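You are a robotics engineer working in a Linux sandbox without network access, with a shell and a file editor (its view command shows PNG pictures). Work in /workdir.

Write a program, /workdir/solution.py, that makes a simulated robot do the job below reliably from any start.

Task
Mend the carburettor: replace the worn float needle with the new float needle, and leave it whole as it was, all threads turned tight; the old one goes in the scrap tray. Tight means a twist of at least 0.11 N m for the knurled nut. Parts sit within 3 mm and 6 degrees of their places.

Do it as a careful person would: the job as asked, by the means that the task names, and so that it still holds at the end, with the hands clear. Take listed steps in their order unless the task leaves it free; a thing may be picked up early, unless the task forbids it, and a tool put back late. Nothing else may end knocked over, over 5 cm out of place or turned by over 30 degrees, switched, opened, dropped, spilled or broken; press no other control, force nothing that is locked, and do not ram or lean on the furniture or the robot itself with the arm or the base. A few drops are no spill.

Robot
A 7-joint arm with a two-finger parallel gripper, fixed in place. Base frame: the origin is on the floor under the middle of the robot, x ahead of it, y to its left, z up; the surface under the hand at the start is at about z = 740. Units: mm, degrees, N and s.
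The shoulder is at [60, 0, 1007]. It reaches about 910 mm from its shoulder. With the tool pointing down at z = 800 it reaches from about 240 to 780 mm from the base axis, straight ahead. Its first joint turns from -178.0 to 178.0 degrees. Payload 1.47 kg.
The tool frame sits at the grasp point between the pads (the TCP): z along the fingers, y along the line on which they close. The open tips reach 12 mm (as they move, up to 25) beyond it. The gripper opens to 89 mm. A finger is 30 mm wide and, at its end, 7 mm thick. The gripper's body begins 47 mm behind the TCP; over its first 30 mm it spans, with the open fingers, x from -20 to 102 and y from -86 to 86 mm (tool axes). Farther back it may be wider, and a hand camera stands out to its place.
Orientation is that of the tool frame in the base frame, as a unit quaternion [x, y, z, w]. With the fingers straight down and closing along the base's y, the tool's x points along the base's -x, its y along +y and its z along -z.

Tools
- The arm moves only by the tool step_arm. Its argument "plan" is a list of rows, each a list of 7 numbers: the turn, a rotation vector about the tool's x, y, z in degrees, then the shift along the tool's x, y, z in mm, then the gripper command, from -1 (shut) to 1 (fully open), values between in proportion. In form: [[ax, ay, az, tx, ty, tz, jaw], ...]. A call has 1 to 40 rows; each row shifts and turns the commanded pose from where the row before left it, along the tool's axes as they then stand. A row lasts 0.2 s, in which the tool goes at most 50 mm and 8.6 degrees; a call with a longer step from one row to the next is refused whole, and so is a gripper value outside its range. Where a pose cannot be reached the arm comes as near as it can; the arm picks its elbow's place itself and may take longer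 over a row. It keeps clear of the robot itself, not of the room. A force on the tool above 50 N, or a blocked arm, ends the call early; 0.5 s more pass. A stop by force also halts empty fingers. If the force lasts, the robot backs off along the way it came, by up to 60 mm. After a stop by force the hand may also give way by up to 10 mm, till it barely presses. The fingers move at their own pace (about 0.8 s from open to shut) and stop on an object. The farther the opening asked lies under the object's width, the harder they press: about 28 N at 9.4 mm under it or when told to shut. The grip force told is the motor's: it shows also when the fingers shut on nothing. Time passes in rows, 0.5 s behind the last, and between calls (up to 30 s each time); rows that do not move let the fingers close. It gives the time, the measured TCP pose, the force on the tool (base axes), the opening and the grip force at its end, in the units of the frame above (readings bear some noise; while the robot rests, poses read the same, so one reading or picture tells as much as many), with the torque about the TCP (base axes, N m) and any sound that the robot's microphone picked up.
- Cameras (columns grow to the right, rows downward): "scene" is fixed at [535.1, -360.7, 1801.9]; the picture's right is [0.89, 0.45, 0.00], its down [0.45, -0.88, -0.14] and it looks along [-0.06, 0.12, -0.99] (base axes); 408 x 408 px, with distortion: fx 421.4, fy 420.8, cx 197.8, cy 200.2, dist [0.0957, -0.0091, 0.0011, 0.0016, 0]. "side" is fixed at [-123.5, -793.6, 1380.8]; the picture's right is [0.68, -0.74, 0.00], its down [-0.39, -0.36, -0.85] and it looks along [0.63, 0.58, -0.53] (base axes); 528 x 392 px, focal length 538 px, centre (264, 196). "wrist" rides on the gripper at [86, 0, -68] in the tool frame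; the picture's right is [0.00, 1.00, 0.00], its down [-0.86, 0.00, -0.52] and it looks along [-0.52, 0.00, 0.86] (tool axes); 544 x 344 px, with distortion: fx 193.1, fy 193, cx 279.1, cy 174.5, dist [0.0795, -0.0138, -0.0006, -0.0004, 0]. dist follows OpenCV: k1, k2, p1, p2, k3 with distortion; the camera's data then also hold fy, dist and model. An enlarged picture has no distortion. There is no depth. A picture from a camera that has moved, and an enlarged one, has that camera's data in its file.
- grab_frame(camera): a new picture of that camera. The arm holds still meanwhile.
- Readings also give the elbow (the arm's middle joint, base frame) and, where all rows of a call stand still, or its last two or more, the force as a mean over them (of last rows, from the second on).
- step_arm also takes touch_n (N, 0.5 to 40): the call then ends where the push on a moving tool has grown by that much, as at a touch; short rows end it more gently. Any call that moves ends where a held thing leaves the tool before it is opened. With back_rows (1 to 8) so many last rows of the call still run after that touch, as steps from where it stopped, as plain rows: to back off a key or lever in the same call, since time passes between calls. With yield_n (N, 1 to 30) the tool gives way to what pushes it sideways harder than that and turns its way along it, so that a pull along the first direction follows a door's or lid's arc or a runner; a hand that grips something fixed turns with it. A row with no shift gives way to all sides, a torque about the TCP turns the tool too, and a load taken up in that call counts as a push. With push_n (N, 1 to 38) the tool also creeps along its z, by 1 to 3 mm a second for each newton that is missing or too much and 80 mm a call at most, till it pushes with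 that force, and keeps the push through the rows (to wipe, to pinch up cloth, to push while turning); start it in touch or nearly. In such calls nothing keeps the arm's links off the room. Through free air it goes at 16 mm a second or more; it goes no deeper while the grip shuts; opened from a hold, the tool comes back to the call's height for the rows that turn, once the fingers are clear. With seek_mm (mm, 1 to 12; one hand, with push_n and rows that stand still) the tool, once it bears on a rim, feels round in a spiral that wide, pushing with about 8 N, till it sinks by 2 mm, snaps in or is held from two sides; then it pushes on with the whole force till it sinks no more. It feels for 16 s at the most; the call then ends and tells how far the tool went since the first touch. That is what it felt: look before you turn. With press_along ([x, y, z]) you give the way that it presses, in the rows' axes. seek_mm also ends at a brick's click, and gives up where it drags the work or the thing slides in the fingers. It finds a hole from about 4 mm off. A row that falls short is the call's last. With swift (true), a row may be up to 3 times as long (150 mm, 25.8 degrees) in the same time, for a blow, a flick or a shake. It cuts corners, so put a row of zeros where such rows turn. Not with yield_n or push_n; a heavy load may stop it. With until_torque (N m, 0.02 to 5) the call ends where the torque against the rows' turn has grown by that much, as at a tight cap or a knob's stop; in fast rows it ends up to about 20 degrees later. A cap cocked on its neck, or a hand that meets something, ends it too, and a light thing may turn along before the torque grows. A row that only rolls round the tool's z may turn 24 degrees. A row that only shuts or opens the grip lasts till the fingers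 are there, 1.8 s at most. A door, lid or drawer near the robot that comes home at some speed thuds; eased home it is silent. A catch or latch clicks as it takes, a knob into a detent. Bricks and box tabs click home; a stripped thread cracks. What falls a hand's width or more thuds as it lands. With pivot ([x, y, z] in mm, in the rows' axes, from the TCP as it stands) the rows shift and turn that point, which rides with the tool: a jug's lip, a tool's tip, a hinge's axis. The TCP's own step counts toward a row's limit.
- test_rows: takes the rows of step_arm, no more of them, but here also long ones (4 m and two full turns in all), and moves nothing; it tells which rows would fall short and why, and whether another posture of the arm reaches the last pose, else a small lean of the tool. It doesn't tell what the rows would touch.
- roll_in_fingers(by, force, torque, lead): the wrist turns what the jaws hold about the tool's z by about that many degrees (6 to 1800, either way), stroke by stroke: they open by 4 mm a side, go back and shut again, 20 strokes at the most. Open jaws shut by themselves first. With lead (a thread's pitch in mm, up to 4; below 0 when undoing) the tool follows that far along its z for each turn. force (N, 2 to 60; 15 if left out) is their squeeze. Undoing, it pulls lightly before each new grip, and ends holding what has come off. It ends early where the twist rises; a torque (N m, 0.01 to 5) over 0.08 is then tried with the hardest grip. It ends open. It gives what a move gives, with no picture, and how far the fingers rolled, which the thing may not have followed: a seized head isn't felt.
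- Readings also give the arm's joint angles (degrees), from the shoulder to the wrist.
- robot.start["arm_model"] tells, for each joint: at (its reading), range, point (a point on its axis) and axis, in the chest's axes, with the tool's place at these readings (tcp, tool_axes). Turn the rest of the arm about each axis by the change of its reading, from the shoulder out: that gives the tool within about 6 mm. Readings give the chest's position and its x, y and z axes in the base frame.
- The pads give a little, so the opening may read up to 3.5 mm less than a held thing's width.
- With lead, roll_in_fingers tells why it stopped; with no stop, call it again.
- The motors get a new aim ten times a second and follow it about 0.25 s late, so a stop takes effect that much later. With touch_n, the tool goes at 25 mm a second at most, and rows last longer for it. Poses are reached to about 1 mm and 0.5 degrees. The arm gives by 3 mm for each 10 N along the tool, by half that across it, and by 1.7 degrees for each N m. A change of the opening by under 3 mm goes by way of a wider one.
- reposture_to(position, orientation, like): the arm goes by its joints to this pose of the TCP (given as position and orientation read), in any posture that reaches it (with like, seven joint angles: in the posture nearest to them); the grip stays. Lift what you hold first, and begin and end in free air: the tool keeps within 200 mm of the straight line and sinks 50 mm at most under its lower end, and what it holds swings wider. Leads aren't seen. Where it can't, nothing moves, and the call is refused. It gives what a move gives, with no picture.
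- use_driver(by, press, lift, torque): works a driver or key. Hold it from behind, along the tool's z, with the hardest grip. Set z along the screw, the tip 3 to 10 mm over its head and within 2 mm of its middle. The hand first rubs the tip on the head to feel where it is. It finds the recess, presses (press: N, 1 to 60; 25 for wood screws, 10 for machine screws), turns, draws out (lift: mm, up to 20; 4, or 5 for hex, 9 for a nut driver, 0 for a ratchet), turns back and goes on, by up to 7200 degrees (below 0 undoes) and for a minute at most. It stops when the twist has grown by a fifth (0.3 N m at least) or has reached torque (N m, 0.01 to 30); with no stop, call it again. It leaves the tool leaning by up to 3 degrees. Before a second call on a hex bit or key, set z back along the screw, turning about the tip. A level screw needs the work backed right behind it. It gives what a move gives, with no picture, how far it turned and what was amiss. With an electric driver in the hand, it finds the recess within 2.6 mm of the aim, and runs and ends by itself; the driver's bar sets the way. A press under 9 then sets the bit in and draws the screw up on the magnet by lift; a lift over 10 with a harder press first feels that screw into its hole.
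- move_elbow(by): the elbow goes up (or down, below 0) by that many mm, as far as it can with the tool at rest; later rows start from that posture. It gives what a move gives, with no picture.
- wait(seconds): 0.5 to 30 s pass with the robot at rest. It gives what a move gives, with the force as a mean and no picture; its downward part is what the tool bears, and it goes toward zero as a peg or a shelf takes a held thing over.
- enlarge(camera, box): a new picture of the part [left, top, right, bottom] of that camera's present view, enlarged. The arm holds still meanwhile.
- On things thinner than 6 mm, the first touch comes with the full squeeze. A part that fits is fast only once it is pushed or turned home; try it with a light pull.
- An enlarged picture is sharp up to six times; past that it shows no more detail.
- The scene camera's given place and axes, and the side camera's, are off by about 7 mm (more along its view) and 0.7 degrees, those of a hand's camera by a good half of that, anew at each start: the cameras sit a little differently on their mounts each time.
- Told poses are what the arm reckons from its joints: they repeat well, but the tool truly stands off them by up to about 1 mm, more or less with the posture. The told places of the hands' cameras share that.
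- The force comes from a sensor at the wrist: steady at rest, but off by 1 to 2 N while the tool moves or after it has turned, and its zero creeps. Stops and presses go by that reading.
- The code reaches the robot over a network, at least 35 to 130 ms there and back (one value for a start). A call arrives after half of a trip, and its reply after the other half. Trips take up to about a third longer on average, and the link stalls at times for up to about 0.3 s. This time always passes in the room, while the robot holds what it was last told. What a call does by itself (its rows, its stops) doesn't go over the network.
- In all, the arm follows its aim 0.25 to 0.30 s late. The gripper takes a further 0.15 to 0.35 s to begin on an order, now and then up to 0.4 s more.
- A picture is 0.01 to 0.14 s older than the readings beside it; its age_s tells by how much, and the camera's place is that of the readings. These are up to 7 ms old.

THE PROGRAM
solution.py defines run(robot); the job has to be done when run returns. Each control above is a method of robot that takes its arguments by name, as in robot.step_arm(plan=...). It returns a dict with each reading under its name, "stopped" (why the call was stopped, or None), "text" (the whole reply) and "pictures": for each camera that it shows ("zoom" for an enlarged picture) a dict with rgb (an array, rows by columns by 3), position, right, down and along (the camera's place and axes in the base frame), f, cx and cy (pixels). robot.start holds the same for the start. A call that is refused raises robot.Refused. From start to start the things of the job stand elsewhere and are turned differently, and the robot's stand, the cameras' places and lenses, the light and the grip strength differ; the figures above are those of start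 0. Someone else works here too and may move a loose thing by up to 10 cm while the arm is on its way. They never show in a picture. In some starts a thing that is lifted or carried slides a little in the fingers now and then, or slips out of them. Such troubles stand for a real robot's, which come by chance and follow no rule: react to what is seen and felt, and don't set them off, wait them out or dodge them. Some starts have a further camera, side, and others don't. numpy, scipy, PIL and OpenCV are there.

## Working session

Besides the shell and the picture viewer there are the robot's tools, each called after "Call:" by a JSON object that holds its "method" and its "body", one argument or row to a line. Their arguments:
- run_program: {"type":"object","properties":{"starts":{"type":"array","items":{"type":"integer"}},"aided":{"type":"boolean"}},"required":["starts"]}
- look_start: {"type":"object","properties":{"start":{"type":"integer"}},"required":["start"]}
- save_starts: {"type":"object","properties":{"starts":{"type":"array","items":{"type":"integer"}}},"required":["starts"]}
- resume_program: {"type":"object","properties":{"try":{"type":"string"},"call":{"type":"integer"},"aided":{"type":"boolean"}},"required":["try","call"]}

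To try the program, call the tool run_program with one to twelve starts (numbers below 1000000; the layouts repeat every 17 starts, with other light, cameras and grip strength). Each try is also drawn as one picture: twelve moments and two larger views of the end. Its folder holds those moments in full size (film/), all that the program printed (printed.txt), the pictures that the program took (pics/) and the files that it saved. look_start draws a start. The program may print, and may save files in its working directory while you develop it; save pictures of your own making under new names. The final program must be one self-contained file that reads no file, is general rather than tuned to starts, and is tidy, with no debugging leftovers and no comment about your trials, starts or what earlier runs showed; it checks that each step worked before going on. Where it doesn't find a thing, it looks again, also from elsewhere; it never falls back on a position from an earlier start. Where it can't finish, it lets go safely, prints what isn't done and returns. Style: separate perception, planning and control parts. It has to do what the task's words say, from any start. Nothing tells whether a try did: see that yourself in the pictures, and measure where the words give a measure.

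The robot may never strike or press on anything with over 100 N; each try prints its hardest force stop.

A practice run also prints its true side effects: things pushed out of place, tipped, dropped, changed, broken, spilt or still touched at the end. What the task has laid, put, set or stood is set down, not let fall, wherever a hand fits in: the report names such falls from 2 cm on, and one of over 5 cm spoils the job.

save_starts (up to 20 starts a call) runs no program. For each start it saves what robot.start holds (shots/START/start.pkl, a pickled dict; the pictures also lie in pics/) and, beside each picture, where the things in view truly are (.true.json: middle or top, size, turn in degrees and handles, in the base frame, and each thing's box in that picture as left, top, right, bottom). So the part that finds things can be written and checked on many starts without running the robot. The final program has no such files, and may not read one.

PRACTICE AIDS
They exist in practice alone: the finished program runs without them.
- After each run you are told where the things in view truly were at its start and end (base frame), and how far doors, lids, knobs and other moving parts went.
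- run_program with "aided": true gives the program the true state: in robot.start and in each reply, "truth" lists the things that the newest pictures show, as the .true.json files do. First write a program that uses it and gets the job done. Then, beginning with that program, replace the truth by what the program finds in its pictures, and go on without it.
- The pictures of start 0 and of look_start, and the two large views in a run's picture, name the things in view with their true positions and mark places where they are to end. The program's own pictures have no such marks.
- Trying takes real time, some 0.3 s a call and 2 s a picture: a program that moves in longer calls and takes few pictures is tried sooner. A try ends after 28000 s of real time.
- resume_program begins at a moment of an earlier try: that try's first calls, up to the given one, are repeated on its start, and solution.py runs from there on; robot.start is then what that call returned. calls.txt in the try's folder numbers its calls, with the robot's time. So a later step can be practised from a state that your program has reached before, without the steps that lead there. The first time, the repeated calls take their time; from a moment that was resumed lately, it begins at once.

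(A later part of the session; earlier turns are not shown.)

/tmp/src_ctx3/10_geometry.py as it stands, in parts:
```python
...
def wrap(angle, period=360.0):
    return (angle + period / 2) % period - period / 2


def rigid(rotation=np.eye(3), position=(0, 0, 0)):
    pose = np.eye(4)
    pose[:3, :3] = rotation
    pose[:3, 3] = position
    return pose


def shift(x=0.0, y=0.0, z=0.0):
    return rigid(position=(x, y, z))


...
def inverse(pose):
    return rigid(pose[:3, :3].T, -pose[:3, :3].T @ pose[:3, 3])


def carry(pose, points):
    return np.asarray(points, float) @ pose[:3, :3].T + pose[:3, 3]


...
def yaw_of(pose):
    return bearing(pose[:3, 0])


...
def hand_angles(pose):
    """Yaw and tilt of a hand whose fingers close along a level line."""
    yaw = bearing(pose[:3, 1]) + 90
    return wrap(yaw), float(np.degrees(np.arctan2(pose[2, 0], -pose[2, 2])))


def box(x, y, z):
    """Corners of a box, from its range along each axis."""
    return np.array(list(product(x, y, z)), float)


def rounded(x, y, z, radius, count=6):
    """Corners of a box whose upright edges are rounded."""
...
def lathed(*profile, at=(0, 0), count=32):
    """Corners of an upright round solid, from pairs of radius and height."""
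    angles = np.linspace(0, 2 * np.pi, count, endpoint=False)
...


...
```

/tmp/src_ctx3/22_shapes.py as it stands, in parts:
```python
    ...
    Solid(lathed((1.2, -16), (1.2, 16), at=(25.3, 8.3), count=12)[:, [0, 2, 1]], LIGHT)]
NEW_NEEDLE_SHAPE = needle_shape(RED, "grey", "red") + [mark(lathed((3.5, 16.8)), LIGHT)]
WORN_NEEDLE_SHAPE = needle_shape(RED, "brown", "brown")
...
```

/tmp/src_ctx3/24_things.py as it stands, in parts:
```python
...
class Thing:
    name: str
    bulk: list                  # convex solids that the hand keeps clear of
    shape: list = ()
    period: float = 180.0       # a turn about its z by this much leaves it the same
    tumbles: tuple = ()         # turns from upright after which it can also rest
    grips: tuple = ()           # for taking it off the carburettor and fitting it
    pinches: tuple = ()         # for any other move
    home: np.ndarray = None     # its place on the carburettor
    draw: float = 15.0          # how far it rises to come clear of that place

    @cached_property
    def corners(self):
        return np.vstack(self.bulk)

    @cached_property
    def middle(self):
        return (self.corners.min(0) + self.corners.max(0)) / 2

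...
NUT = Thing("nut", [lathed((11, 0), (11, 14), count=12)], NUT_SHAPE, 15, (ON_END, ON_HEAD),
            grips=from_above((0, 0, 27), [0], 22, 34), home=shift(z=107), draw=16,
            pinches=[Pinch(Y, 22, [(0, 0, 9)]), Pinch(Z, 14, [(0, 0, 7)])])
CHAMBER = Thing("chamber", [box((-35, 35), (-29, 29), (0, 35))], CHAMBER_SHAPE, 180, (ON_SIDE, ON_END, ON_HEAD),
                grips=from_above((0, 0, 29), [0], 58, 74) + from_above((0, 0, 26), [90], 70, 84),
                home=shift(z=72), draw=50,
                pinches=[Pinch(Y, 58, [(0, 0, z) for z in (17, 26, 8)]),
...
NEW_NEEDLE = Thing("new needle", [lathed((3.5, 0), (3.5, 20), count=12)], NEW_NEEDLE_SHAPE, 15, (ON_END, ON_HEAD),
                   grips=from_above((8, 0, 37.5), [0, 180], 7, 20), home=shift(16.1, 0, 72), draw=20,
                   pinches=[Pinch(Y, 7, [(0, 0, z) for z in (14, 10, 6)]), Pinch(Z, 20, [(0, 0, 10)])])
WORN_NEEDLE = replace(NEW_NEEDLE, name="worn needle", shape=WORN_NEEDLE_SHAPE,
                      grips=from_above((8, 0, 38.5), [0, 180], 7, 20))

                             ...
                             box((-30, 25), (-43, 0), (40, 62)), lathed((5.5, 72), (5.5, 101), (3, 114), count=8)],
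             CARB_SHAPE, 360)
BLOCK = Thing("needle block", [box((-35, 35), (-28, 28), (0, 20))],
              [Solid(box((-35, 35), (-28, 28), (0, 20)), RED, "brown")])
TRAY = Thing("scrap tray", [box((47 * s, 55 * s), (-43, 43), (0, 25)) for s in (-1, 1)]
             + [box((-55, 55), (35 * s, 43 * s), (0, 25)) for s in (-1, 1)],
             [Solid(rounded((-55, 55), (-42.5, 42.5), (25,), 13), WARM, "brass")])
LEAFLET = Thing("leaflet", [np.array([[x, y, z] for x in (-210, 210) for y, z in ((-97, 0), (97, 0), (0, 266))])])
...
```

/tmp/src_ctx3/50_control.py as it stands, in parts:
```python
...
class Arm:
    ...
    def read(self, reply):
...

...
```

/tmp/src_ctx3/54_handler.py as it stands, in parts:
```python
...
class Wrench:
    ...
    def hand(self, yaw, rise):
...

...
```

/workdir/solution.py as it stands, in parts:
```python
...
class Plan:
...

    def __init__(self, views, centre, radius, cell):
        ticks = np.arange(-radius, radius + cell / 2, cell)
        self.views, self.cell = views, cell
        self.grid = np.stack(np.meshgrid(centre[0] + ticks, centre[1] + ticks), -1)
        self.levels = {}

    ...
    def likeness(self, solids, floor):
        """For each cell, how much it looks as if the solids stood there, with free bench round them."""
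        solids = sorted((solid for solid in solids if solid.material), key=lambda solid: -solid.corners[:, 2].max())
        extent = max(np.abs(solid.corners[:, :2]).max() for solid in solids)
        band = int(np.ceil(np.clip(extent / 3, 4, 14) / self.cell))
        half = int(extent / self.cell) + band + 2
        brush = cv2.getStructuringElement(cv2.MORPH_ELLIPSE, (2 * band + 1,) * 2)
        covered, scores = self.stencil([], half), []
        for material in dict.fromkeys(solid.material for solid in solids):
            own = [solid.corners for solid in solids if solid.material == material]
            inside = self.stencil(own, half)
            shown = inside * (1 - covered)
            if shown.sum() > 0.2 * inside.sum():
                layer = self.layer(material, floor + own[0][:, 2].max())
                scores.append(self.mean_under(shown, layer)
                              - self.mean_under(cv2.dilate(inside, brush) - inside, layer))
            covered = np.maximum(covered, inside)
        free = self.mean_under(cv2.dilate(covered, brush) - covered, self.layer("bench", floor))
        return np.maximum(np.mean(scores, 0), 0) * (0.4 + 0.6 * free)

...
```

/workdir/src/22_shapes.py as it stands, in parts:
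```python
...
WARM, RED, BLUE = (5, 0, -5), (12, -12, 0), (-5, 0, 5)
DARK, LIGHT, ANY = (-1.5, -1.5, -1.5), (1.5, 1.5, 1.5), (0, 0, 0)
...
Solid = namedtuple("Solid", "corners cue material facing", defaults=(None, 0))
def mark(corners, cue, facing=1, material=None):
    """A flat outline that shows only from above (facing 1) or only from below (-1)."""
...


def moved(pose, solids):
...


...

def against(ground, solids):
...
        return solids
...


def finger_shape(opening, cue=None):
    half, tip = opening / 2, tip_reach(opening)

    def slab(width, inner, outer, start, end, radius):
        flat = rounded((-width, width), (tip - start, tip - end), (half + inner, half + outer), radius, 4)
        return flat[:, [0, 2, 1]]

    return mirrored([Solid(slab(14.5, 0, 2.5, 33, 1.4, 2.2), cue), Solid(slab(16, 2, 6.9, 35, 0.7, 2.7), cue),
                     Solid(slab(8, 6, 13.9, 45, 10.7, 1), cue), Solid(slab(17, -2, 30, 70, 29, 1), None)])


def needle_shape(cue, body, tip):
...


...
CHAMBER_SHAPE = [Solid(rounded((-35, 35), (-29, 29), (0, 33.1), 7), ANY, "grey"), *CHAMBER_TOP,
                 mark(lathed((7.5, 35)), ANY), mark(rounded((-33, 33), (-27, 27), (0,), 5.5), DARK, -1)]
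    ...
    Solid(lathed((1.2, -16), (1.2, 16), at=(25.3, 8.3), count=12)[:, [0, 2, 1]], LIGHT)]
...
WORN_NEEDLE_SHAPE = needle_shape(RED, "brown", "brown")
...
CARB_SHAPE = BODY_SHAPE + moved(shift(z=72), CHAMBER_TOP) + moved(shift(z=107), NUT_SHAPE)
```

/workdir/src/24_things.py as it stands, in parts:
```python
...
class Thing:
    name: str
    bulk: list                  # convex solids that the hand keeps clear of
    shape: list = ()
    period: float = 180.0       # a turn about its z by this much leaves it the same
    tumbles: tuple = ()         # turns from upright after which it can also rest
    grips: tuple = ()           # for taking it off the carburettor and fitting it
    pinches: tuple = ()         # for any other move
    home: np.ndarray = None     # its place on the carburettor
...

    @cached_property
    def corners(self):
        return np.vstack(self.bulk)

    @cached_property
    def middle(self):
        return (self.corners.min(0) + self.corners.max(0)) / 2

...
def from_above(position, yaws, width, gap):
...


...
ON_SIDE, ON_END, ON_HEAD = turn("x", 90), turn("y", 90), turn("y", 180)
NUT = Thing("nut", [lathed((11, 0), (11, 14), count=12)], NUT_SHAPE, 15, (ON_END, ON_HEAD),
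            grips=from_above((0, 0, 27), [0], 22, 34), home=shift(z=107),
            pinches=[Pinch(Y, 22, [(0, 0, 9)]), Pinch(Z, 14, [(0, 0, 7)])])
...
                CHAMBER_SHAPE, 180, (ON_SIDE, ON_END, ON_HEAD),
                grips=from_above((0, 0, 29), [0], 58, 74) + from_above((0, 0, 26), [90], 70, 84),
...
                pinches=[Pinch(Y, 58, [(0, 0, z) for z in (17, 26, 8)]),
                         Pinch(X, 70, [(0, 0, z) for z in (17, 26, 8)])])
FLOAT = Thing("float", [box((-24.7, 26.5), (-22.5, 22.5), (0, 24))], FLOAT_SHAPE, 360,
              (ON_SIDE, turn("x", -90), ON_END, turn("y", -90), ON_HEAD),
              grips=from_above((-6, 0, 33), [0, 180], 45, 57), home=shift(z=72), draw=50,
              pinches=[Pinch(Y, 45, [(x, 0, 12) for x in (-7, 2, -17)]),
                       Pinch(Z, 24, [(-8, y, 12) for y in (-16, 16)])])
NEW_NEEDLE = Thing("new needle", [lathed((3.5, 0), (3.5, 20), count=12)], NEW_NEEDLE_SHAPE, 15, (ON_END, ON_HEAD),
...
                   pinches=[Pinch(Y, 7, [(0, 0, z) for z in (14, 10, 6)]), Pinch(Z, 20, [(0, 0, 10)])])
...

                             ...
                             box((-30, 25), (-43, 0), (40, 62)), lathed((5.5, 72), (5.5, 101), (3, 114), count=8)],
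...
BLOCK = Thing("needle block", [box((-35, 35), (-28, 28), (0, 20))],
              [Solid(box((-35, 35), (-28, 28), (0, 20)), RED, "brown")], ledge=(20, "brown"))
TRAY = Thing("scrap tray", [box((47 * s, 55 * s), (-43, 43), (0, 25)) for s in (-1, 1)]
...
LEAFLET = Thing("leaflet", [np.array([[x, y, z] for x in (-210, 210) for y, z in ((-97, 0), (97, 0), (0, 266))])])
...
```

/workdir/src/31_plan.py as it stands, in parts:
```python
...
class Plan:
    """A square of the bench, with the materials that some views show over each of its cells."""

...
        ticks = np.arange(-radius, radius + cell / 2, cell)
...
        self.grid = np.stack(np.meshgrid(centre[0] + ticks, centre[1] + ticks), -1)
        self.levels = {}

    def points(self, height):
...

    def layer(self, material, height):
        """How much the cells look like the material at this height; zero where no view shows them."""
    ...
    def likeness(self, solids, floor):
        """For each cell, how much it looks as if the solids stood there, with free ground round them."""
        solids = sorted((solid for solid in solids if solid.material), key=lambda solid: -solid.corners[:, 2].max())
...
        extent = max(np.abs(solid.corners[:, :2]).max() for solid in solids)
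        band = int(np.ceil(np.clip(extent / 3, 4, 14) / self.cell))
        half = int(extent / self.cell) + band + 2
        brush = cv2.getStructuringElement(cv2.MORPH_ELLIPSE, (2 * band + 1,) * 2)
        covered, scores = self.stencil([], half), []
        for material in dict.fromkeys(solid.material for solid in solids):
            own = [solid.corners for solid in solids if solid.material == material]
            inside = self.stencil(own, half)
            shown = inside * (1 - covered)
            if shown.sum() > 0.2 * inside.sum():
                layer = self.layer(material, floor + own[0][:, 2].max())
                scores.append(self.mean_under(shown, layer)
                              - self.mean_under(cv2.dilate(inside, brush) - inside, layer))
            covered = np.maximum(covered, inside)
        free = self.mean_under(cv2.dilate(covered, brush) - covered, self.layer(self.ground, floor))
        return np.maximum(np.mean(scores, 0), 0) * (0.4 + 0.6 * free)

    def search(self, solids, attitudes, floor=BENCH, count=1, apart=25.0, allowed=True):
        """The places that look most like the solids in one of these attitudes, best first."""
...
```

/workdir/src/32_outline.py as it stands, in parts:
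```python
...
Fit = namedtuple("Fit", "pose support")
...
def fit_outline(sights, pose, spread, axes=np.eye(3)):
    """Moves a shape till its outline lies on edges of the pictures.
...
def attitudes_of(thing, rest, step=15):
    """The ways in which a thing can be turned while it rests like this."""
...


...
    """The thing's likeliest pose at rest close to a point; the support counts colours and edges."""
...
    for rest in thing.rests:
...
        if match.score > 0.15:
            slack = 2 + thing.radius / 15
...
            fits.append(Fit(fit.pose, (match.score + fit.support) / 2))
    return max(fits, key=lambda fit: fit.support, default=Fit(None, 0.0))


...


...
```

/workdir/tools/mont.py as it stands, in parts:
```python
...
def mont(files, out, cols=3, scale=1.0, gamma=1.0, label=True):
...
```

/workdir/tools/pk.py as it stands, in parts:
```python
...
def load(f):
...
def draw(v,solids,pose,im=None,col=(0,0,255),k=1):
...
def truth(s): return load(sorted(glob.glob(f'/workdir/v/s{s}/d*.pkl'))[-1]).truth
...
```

View /workdir/v/a.png

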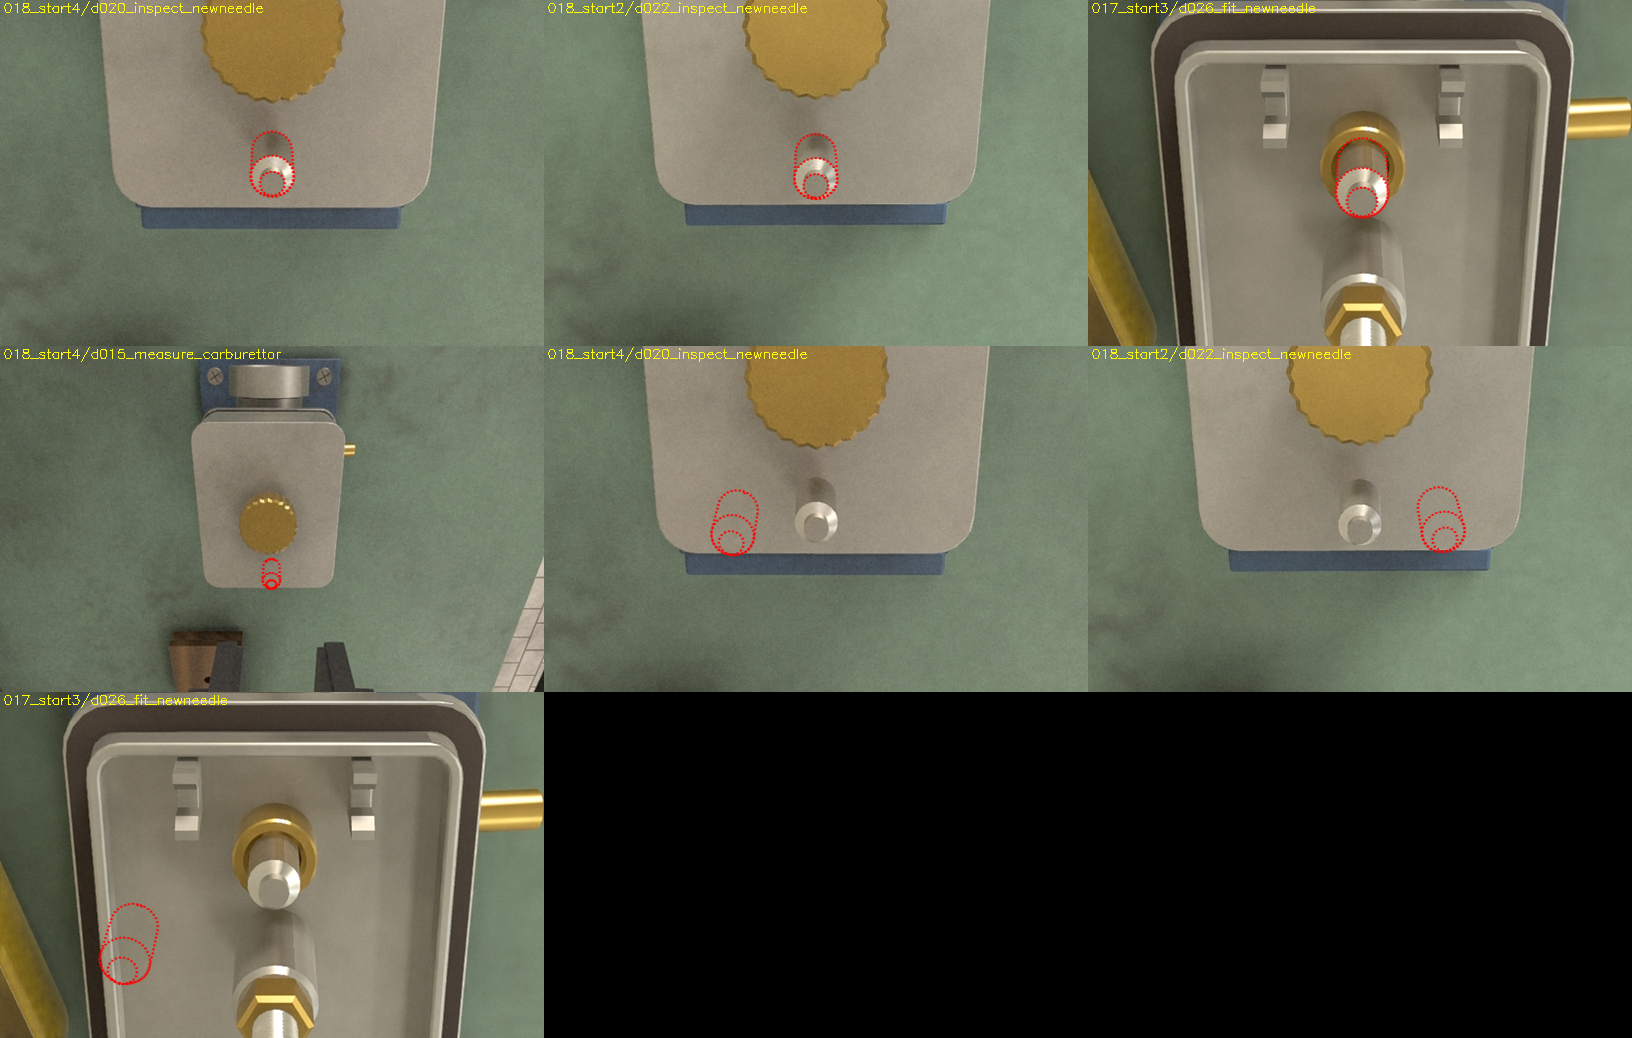

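```bash
cd /workdir && cp -r src /tmp/src_ctx3 && python3 - <<'EOF'
import re
def sub(path, old, new):
    s=open(path).read(); assert s.count(old)==1,(path,old,s.count(old)); open(path,'w').write(s.replace(old,new))

# ---- shapes
sub('src/22_shapes.py','''def finger_shape(''','''def against(ground, solids):
    """The solids as they show before a ground: off the bench only a red tip keeps its colour's cue."""
    if ground == "bench":
        return solids
    return [solid if solid.cue is None or solid.material == "red" else
            solid._replace(cue=ANY, material=None if solid.material == ground else solid.material) for solid in solids]


def finger_shape(''')
sub('src/22_shapes.py','''NEW_NEEDLE_SHAPE = needle_shape(RED, "grey", "red") + [mark(lathed((3.5, 16.8)), LIGHT)]''',
'''NEW_NEEDLE_SHAPE = needle_shape(RED, "grey", "red") + [mark(lathed((3.5, 16.8)), LIGHT), mark(lathed((2, 20.1)), ANY)]''')

# ---- things
sub('src/24_things.py','''    draw: float = 15.0          # how far it rises to come clear of that place
''','''    draw: float = 30.0          # how far it rises to come clear of that place
    posts: float = 0.0          # how high over the bench the open fingers land there
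    ledge: tuple = None         # height and material of its top, on which a loose part can lie
''')
sub('src/24_things.py','''home=shift(z=107), draw=16,''','''home=shift(z=107),''')
sub('src/24_things.py','''CHAMBER = Thing("chamber", [box((-35, 35), (-29, 29), (0, 35))], CHAMBER_SHAPE, 180, (ON_SIDE, ON_END, ON_HEAD),
                grips=from_above((0, 0, 29), [0], 58, 74) + from_above((0, 0, 26), [90], 70, 84),
                home=shift(z=72), draw=50,''','''CHAMBER = Thing("chamber", [box((-35, 35), (-29, 29), (0, 33.1)), lathed((7.5, 33), (7.5, 35), count=8)],
                CHAMBER_SHAPE, 180, (ON_SIDE, ON_END, ON_HEAD),
                grips=from_above((0, 0, 29), [0], 58, 74) + from_above((0, 0, 26), [90], 70, 84),
                home=shift(z=72), draw=50, ledge=(33.1, "grey"),''')
sub('src/24_things.py','''grips=from_above((8, 0, 37.5), [0, 180], 7, 20), home=shift(16.1, 0, 72), draw=20,''',
'''grips=from_above((8, 0, 36.5), [0, 180], 7, 20), home=shift(16.1, 0, 72), posts=84,''')
sub('src/24_things.py','''WORN_NEEDLE = replace(NEW_NEEDLE, name="worn needle", shape=WORN_NEEDLE_SHAPE,
                      grips=from_above((8, 0, 38.5), [0, 180], 7, 20))''','''WORN_NEEDLE = replace(NEW_NEEDLE, name="worn needle", shape=WORN_NEEDLE_SHAPE)''')
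sub('src/24_things.py','''             CARB_SHAPE, 360)''','''             CARB_SHAPE, 360, ledge=(72, "grey"))''')
sub('src/24_things.py','''RED, "brown")])''','''RED, "brown")], ledge=(20, "brown"))''')
sub('src/24_things.py','''             + [box((-55, 55), (35 * s, 43 * s), (0, 25)) for s in (-1, 1)],
             [Solid(rounded((-55, 55), (-42.5, 42.5), (25,), 13), WARM, "brass")])''','''             + [box((-55, 55), (35 * s, 43 * s), (0, 25)) for s in (-1, 1)] + [box((-50, 50), (-38, 38), (0, 4))],
             [Solid(rounded((-55, 55), (-42.5, 42.5), (25,), 13), WARM, "brass")], ledge=(4, "brass"))''')

# ---- plan
sub('src/31_plan.py','''    def __init__(self, views, centre, radius, cell):
        ticks = np.arange(-radius, radius + cell / 2, cell)
        self.views, self.cell = views, cell''','''    def __init__(self, views, centre, radius, cell, ground="bench"):
        ticks = np.arange(-radius, radius + cell / 2, cell)
        self.views, self.cell, self.ground = views, cell, ground''')
sub('src/31_plan.py','''with free bench round them."""
        solids = sorted((solid for solid in solids if solid.material), key=lambda solid: -solid.corners[:, 2].max())
''','''with free ground round them."""
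        solids = sorted((solid for solid in solids if solid.material), key=lambda solid: -solid.corners[:, 2].max())
        if not solids:
            return np.zeros(self.grid.shape[:2])
''')
sub('src/31_plan.py','''self.layer("bench", floor))
        return np.maximum(np.mean(scores, 0), 0)''','''self.layer(self.ground, floor))
        return np.maximum(np.mean(scores, 0), 0)''')

s=open('src/32_outline.py').read()
s=s[:s.index('def recognise')]+'''def recognise(views, thing, near, floor, ground, free, radius=25.0):
    """The thing's likeliest pose at rest close to a point; the support counts colours and edges."""
    plan = Plan(views, near, radius + 2 * thing.radius, thing.radius / 22, ground)
    shape, allowed, fits = against(ground, thing.shape), free(plan.points(floor + 2)), []
    for rest in thing.rests:
        match = plan.search(shape, attitudes_of(thing, rest), floor, allowed=allowed)[0]
        if match.score > 0.15:
            slack = 2 + thing.radius / 15
            fit = fit_outline([(view, shape) for view in views], match.pose, (slack, slack, 0.2, 0, 0, 10))
            fits.append(Fit(fit.pose, (match.score + fit.support) / 2))
    return max(fits, key=lambda fit: fit.support, default=Fit(None, 0.0))


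def confirm(views, thing, pose):
    """The thing's pose by its edges alone, where it is expected on another thing."""
    lean = 3 if thing.radius > 20 else 0
    return fit_outline([(view, against("grey", thing.shape)) for view in views], pose, (3, 3, 2, lean, lean, lean))


def pose_in_hand(view, thing, frame):
    """The hand's pose in the frame of the part that it holds; parts slide and swivel between the pads."""
    expected = view.hand @ inverse(frame)
    shape = against("grey", thing.shape) if thing.radius < 12 else thing.shape
    pivot = rigid(view.hand[:3, :3], carry(expected, thing.middle))
    fit = fit_outline([(view, moved(inverse(pivot) @ expected, shape))], pivot, (6, 0, 6, 0, 6, 0), pivot[:3, :3])
    return Fit(inverse(fit.pose @ inverse(pivot) @ expected) @ view.hand, fit.support)


'''
open('src/32_outline.py','w').write(s)
EOF
cat > tools/t18.py <<'EOF'
import sys; sys.path.insert(0,'/workdir/tools')
from pk import *
TN={'nut':(NUT,'knurled nut'),'chamber':(CHAMBER,'float chamber'),'float':(FLOAT,'twin float'),'newneedle':(NEW_NEEDLE,'new float needle'),'wornneedle':(WORN_NEEDLE,'worn float needle')}
ims=[]
for f in sorted(glob.glob('/workdir/runs/01[78]*/d*held_pose*.pkl')):
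    th,tn=TN[f.split('_')[-1][:-4]]; v=load(f); t=v.truth[tn]
    if abs(hand_angles(v.hand)[1])>5 or t['size'][2]<10: continue
    frame=th.grips[0].frame
    if th is FLOAT and abs(wrap(t['yaw']-yaw_of(v.hand)))>90: frame=th.grips[1].frame
    fit=pose_in_hand(v,th,frame); p=v.hand@inverse(fit.pose)
    print(f[14:],'%.2f'%fit.support,'shift',carry(inverse(fit.pose),th.middle)-carry(inverse(frame),th.middle),'rot',Rotation.from_matrix((inverse(fit.pose)@frame)[:3,:3]).as_rotvec(degrees=True),'err',(carry(p,th.middle)-t['centre'])@v.hand[:3,:3])
    ims.append(draw(v,th.shape,p))
mont(ims,'/workdir/v/a.png',4,0.8)
EOF
python3 tools/t18.py
```

```text
017_start2/d019_held_pose_newneedle.pkl 0.78 shift [ 0.35 -0.   -1.34] rot [ 0.   -4.75  0.  ] err [-2.55 -0.25  3.46]
017_start3/d019_held_pose_nut.pkl 0.66 shift [3.25 0.   0.24] rot [ 0.   -4.64 -0.  ] err [-0.27  0.28  0.54]
017_start3/d020_held_pose_chamber.pkl 0.28 shift [-0.96 -0.    6.08] rot [ 0.   -2.58 -0.  ] err [-0.72 -0.28  2.08]
017_start3/d021_held_pose_float.pkl 0.37 shift [0.57 0.   0.43] rot [-0.   -1.66  0.  ] err [-0.24 -0.59 -0.48]
017_start3/d022_held_pose_wornneedle.pkl 0.81 shift [-0.2  -0.    2.52] rot [ 0.  -1.5  0. ] err [-0.18 -0.2  -0.58]
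017_start3/d025_held_pose_newneedle.pkl 0.55 shift [ 1.23 -0.    0.45] rot [-0.   -1.26  0.  ] err [ 1.03 -0.66 -0.85]
017_start3/d028_held_pose_float.pkl 0.56 shift [-0.44  0.    1.49] rot [-0.    0.19  0.  ] err [-0.64 -0.35  0.67]
017_start3/d031_held_pose_chamber.pkl 0.30 shift [-0.39  0.    0.75] rot [-0.    0.91 -0.  ] err [-0.62  0.19  0.25]
018_start2/d019_held_pose_newneedle.pkl 0.34 shift [ 0.61  0.   -1.22] rot [-0.    0.16 -0.  ] err [-22.12  -0.39   4.49]
018_start2/d036_held_pose_nut.pkl 0.74 shift [ 0.18 -0.    0.58] rot [ 0.   -3.29  0.  ] err [-0.41 -0.64  0.48]
018_start2/d037_held_pose_chamber.pkl 0.30 shift [-1.96  0.    1.96] rot [-0.   -1.96 -0.  ] err [-0.94 -0.8   2.06]
018_start2/d038_held_pose_float.pkl 0.55 shift [-0.94 -0.    0.61] rot [-0.   0.5  0. ] err [-0.57 -0.1   1.5 ]
018_start2/d039_held_pose_wornneedle.pkl 0.81 shift [-0.19  0.    3.32] rot [0.   0.24 0.  ] err [-1.07 -0.14  2.12]
018_start4/d034_held_pose_nut.pkl 0.74 shift [ 0.74 -0.    0.75] rot [-0.   -2.96  0.  ] err [-0.73 -0.13  0.35]
018_start4/d035_held_pose_chamber.pkl 0.30 shift [-0.59 -0.    1.06] rot [ 0.   -0.32  0.  ] err [-0.67 -0.16 -0.04]
018_start4/d036_held_pose_float.pkl 0.57 shift [-0.25 -0.    1.21] rot [-0.   -0.45  0.  ] err [-1.02  0.47  0.32]
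```

```bash
cd /workdir && python3 - <<'EOF'
s=open('src/32_outline.py').read()
s=s[:s.index('def pose_in_hand')]+'''def pose_in_hand(view, thing, frame):
    """The hand's pose in the frame of the part that it holds; parts slide and swivel between the pads."""
    shape = against("grey", thing.shape) if thing.radius < 12 else thing.shape
    middle = shift(*thing.middle)
    fit = fit_outline([(view, moved(inverse(middle), shape))], view.hand @ inverse(frame) @ middle,
                      (6, 0, 6, 0, 6, 0), view.hand[:3, :3])
    return Fit(middle @ inverse(fit.pose) @ view.hand, fit.support)


'''
open('src/32_outline.py','w').write(s)
EOF
python3 tools/t18.py
```

```text
017_start2/d019_held_pose_newneedle.pkl 0.65 shift [ 1.3   0.   -2.12] rot [-0.   -5.07 -0.  ] err [-1.6  -0.25  2.68]
017_start3/d019_held_pose_nut.pkl 0.66 shift [3.25 0.   0.24] rot [ 0.   -4.64 -0.  ] err [-0.27  0.28  0.54]
017_start3/d020_held_pose_chamber.pkl 0.53 shift [-0.42 -0.    4.93] rot [ 0.  -0.5  0. ] err [-0.19 -0.28  0.93]
017_start3/d021_held_pose_float.pkl 0.37 shift [0.57 0.   0.43] rot [-0.   -1.66 -0.  ] err [-0.24 -0.59 -0.48]
017_start3/d022_held_pose_wornneedle.pkl 0.81 shift [-0.2  -0.    2.52] rot [-0.  -1.5  0. ] err [-0.18 -0.2  -0.58]
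017_start3/d025_held_pose_newneedle.pkl 0.63 shift [ 0.15 -0.    1.4 ] rot [-0.    0.01 -0.  ] err [-0.05 -0.66  0.11]
017_start3/d028_held_pose_float.pkl 0.56 shift [-0.44  0.    1.49] rot [-0.    0.19  0.  ] err [-0.64 -0.35  0.67]
017_start3/d031_held_pose_chamber.pkl 0.49 shift [-0.44 -0.    0.89] rot [-0.    0.68  0.  ] err [-0.66  0.19  0.39]
018_start2/d019_held_pose_newneedle.pkl 0.26 shift [ 1.19  0.   -0.32] rot [ 0.   -3.36 -0.  ] err [-21.54  -0.39   5.39]
018_start2/d036_held_pose_nut.pkl 0.74 shift [ 0.18 -0.    0.58] rot [-0.   -3.29 -0.  ] err [-0.41 -0.64  0.48]
018_start2/d037_held_pose_chamber.pkl 0.55 shift [-1.42 -0.    0.87] rot [-0.   -0.12 -0.  ] err [-0.4  -0.8   0.97]
018_start2/d038_held_pose_float.pkl 0.55 shift [-0.94 -0.    0.61] rot [-0.   0.5 -0. ] err [-0.57 -0.1   1.5 ]
018_start2/d039_held_pose_wornneedle.pkl 0.81 shift [-0.19  0.    3.32] rot [0.   0.24 0.  ] err [-1.07 -0.14  2.12]
018_start4/d034_held_pose_nut.pkl 0.74 shift [ 0.74 -0.    0.75] rot [-0.   -2.96 -0.  ] err [-0.73 -0.13  0.35]
018_start4/d035_held_pose_chamber.pkl 0.55 shift [-0.72 -0.    1.4 ] rot [-0.   -0.86  0.  ] err [-0.8  -0.16  0.29]
018_start4/d036_held_pose_float.pkl 0.57 shift [-0.25 -0.    1.21] rot [-0.   -0.45  0.  ] err [-1.02  0.47  0.32]
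```

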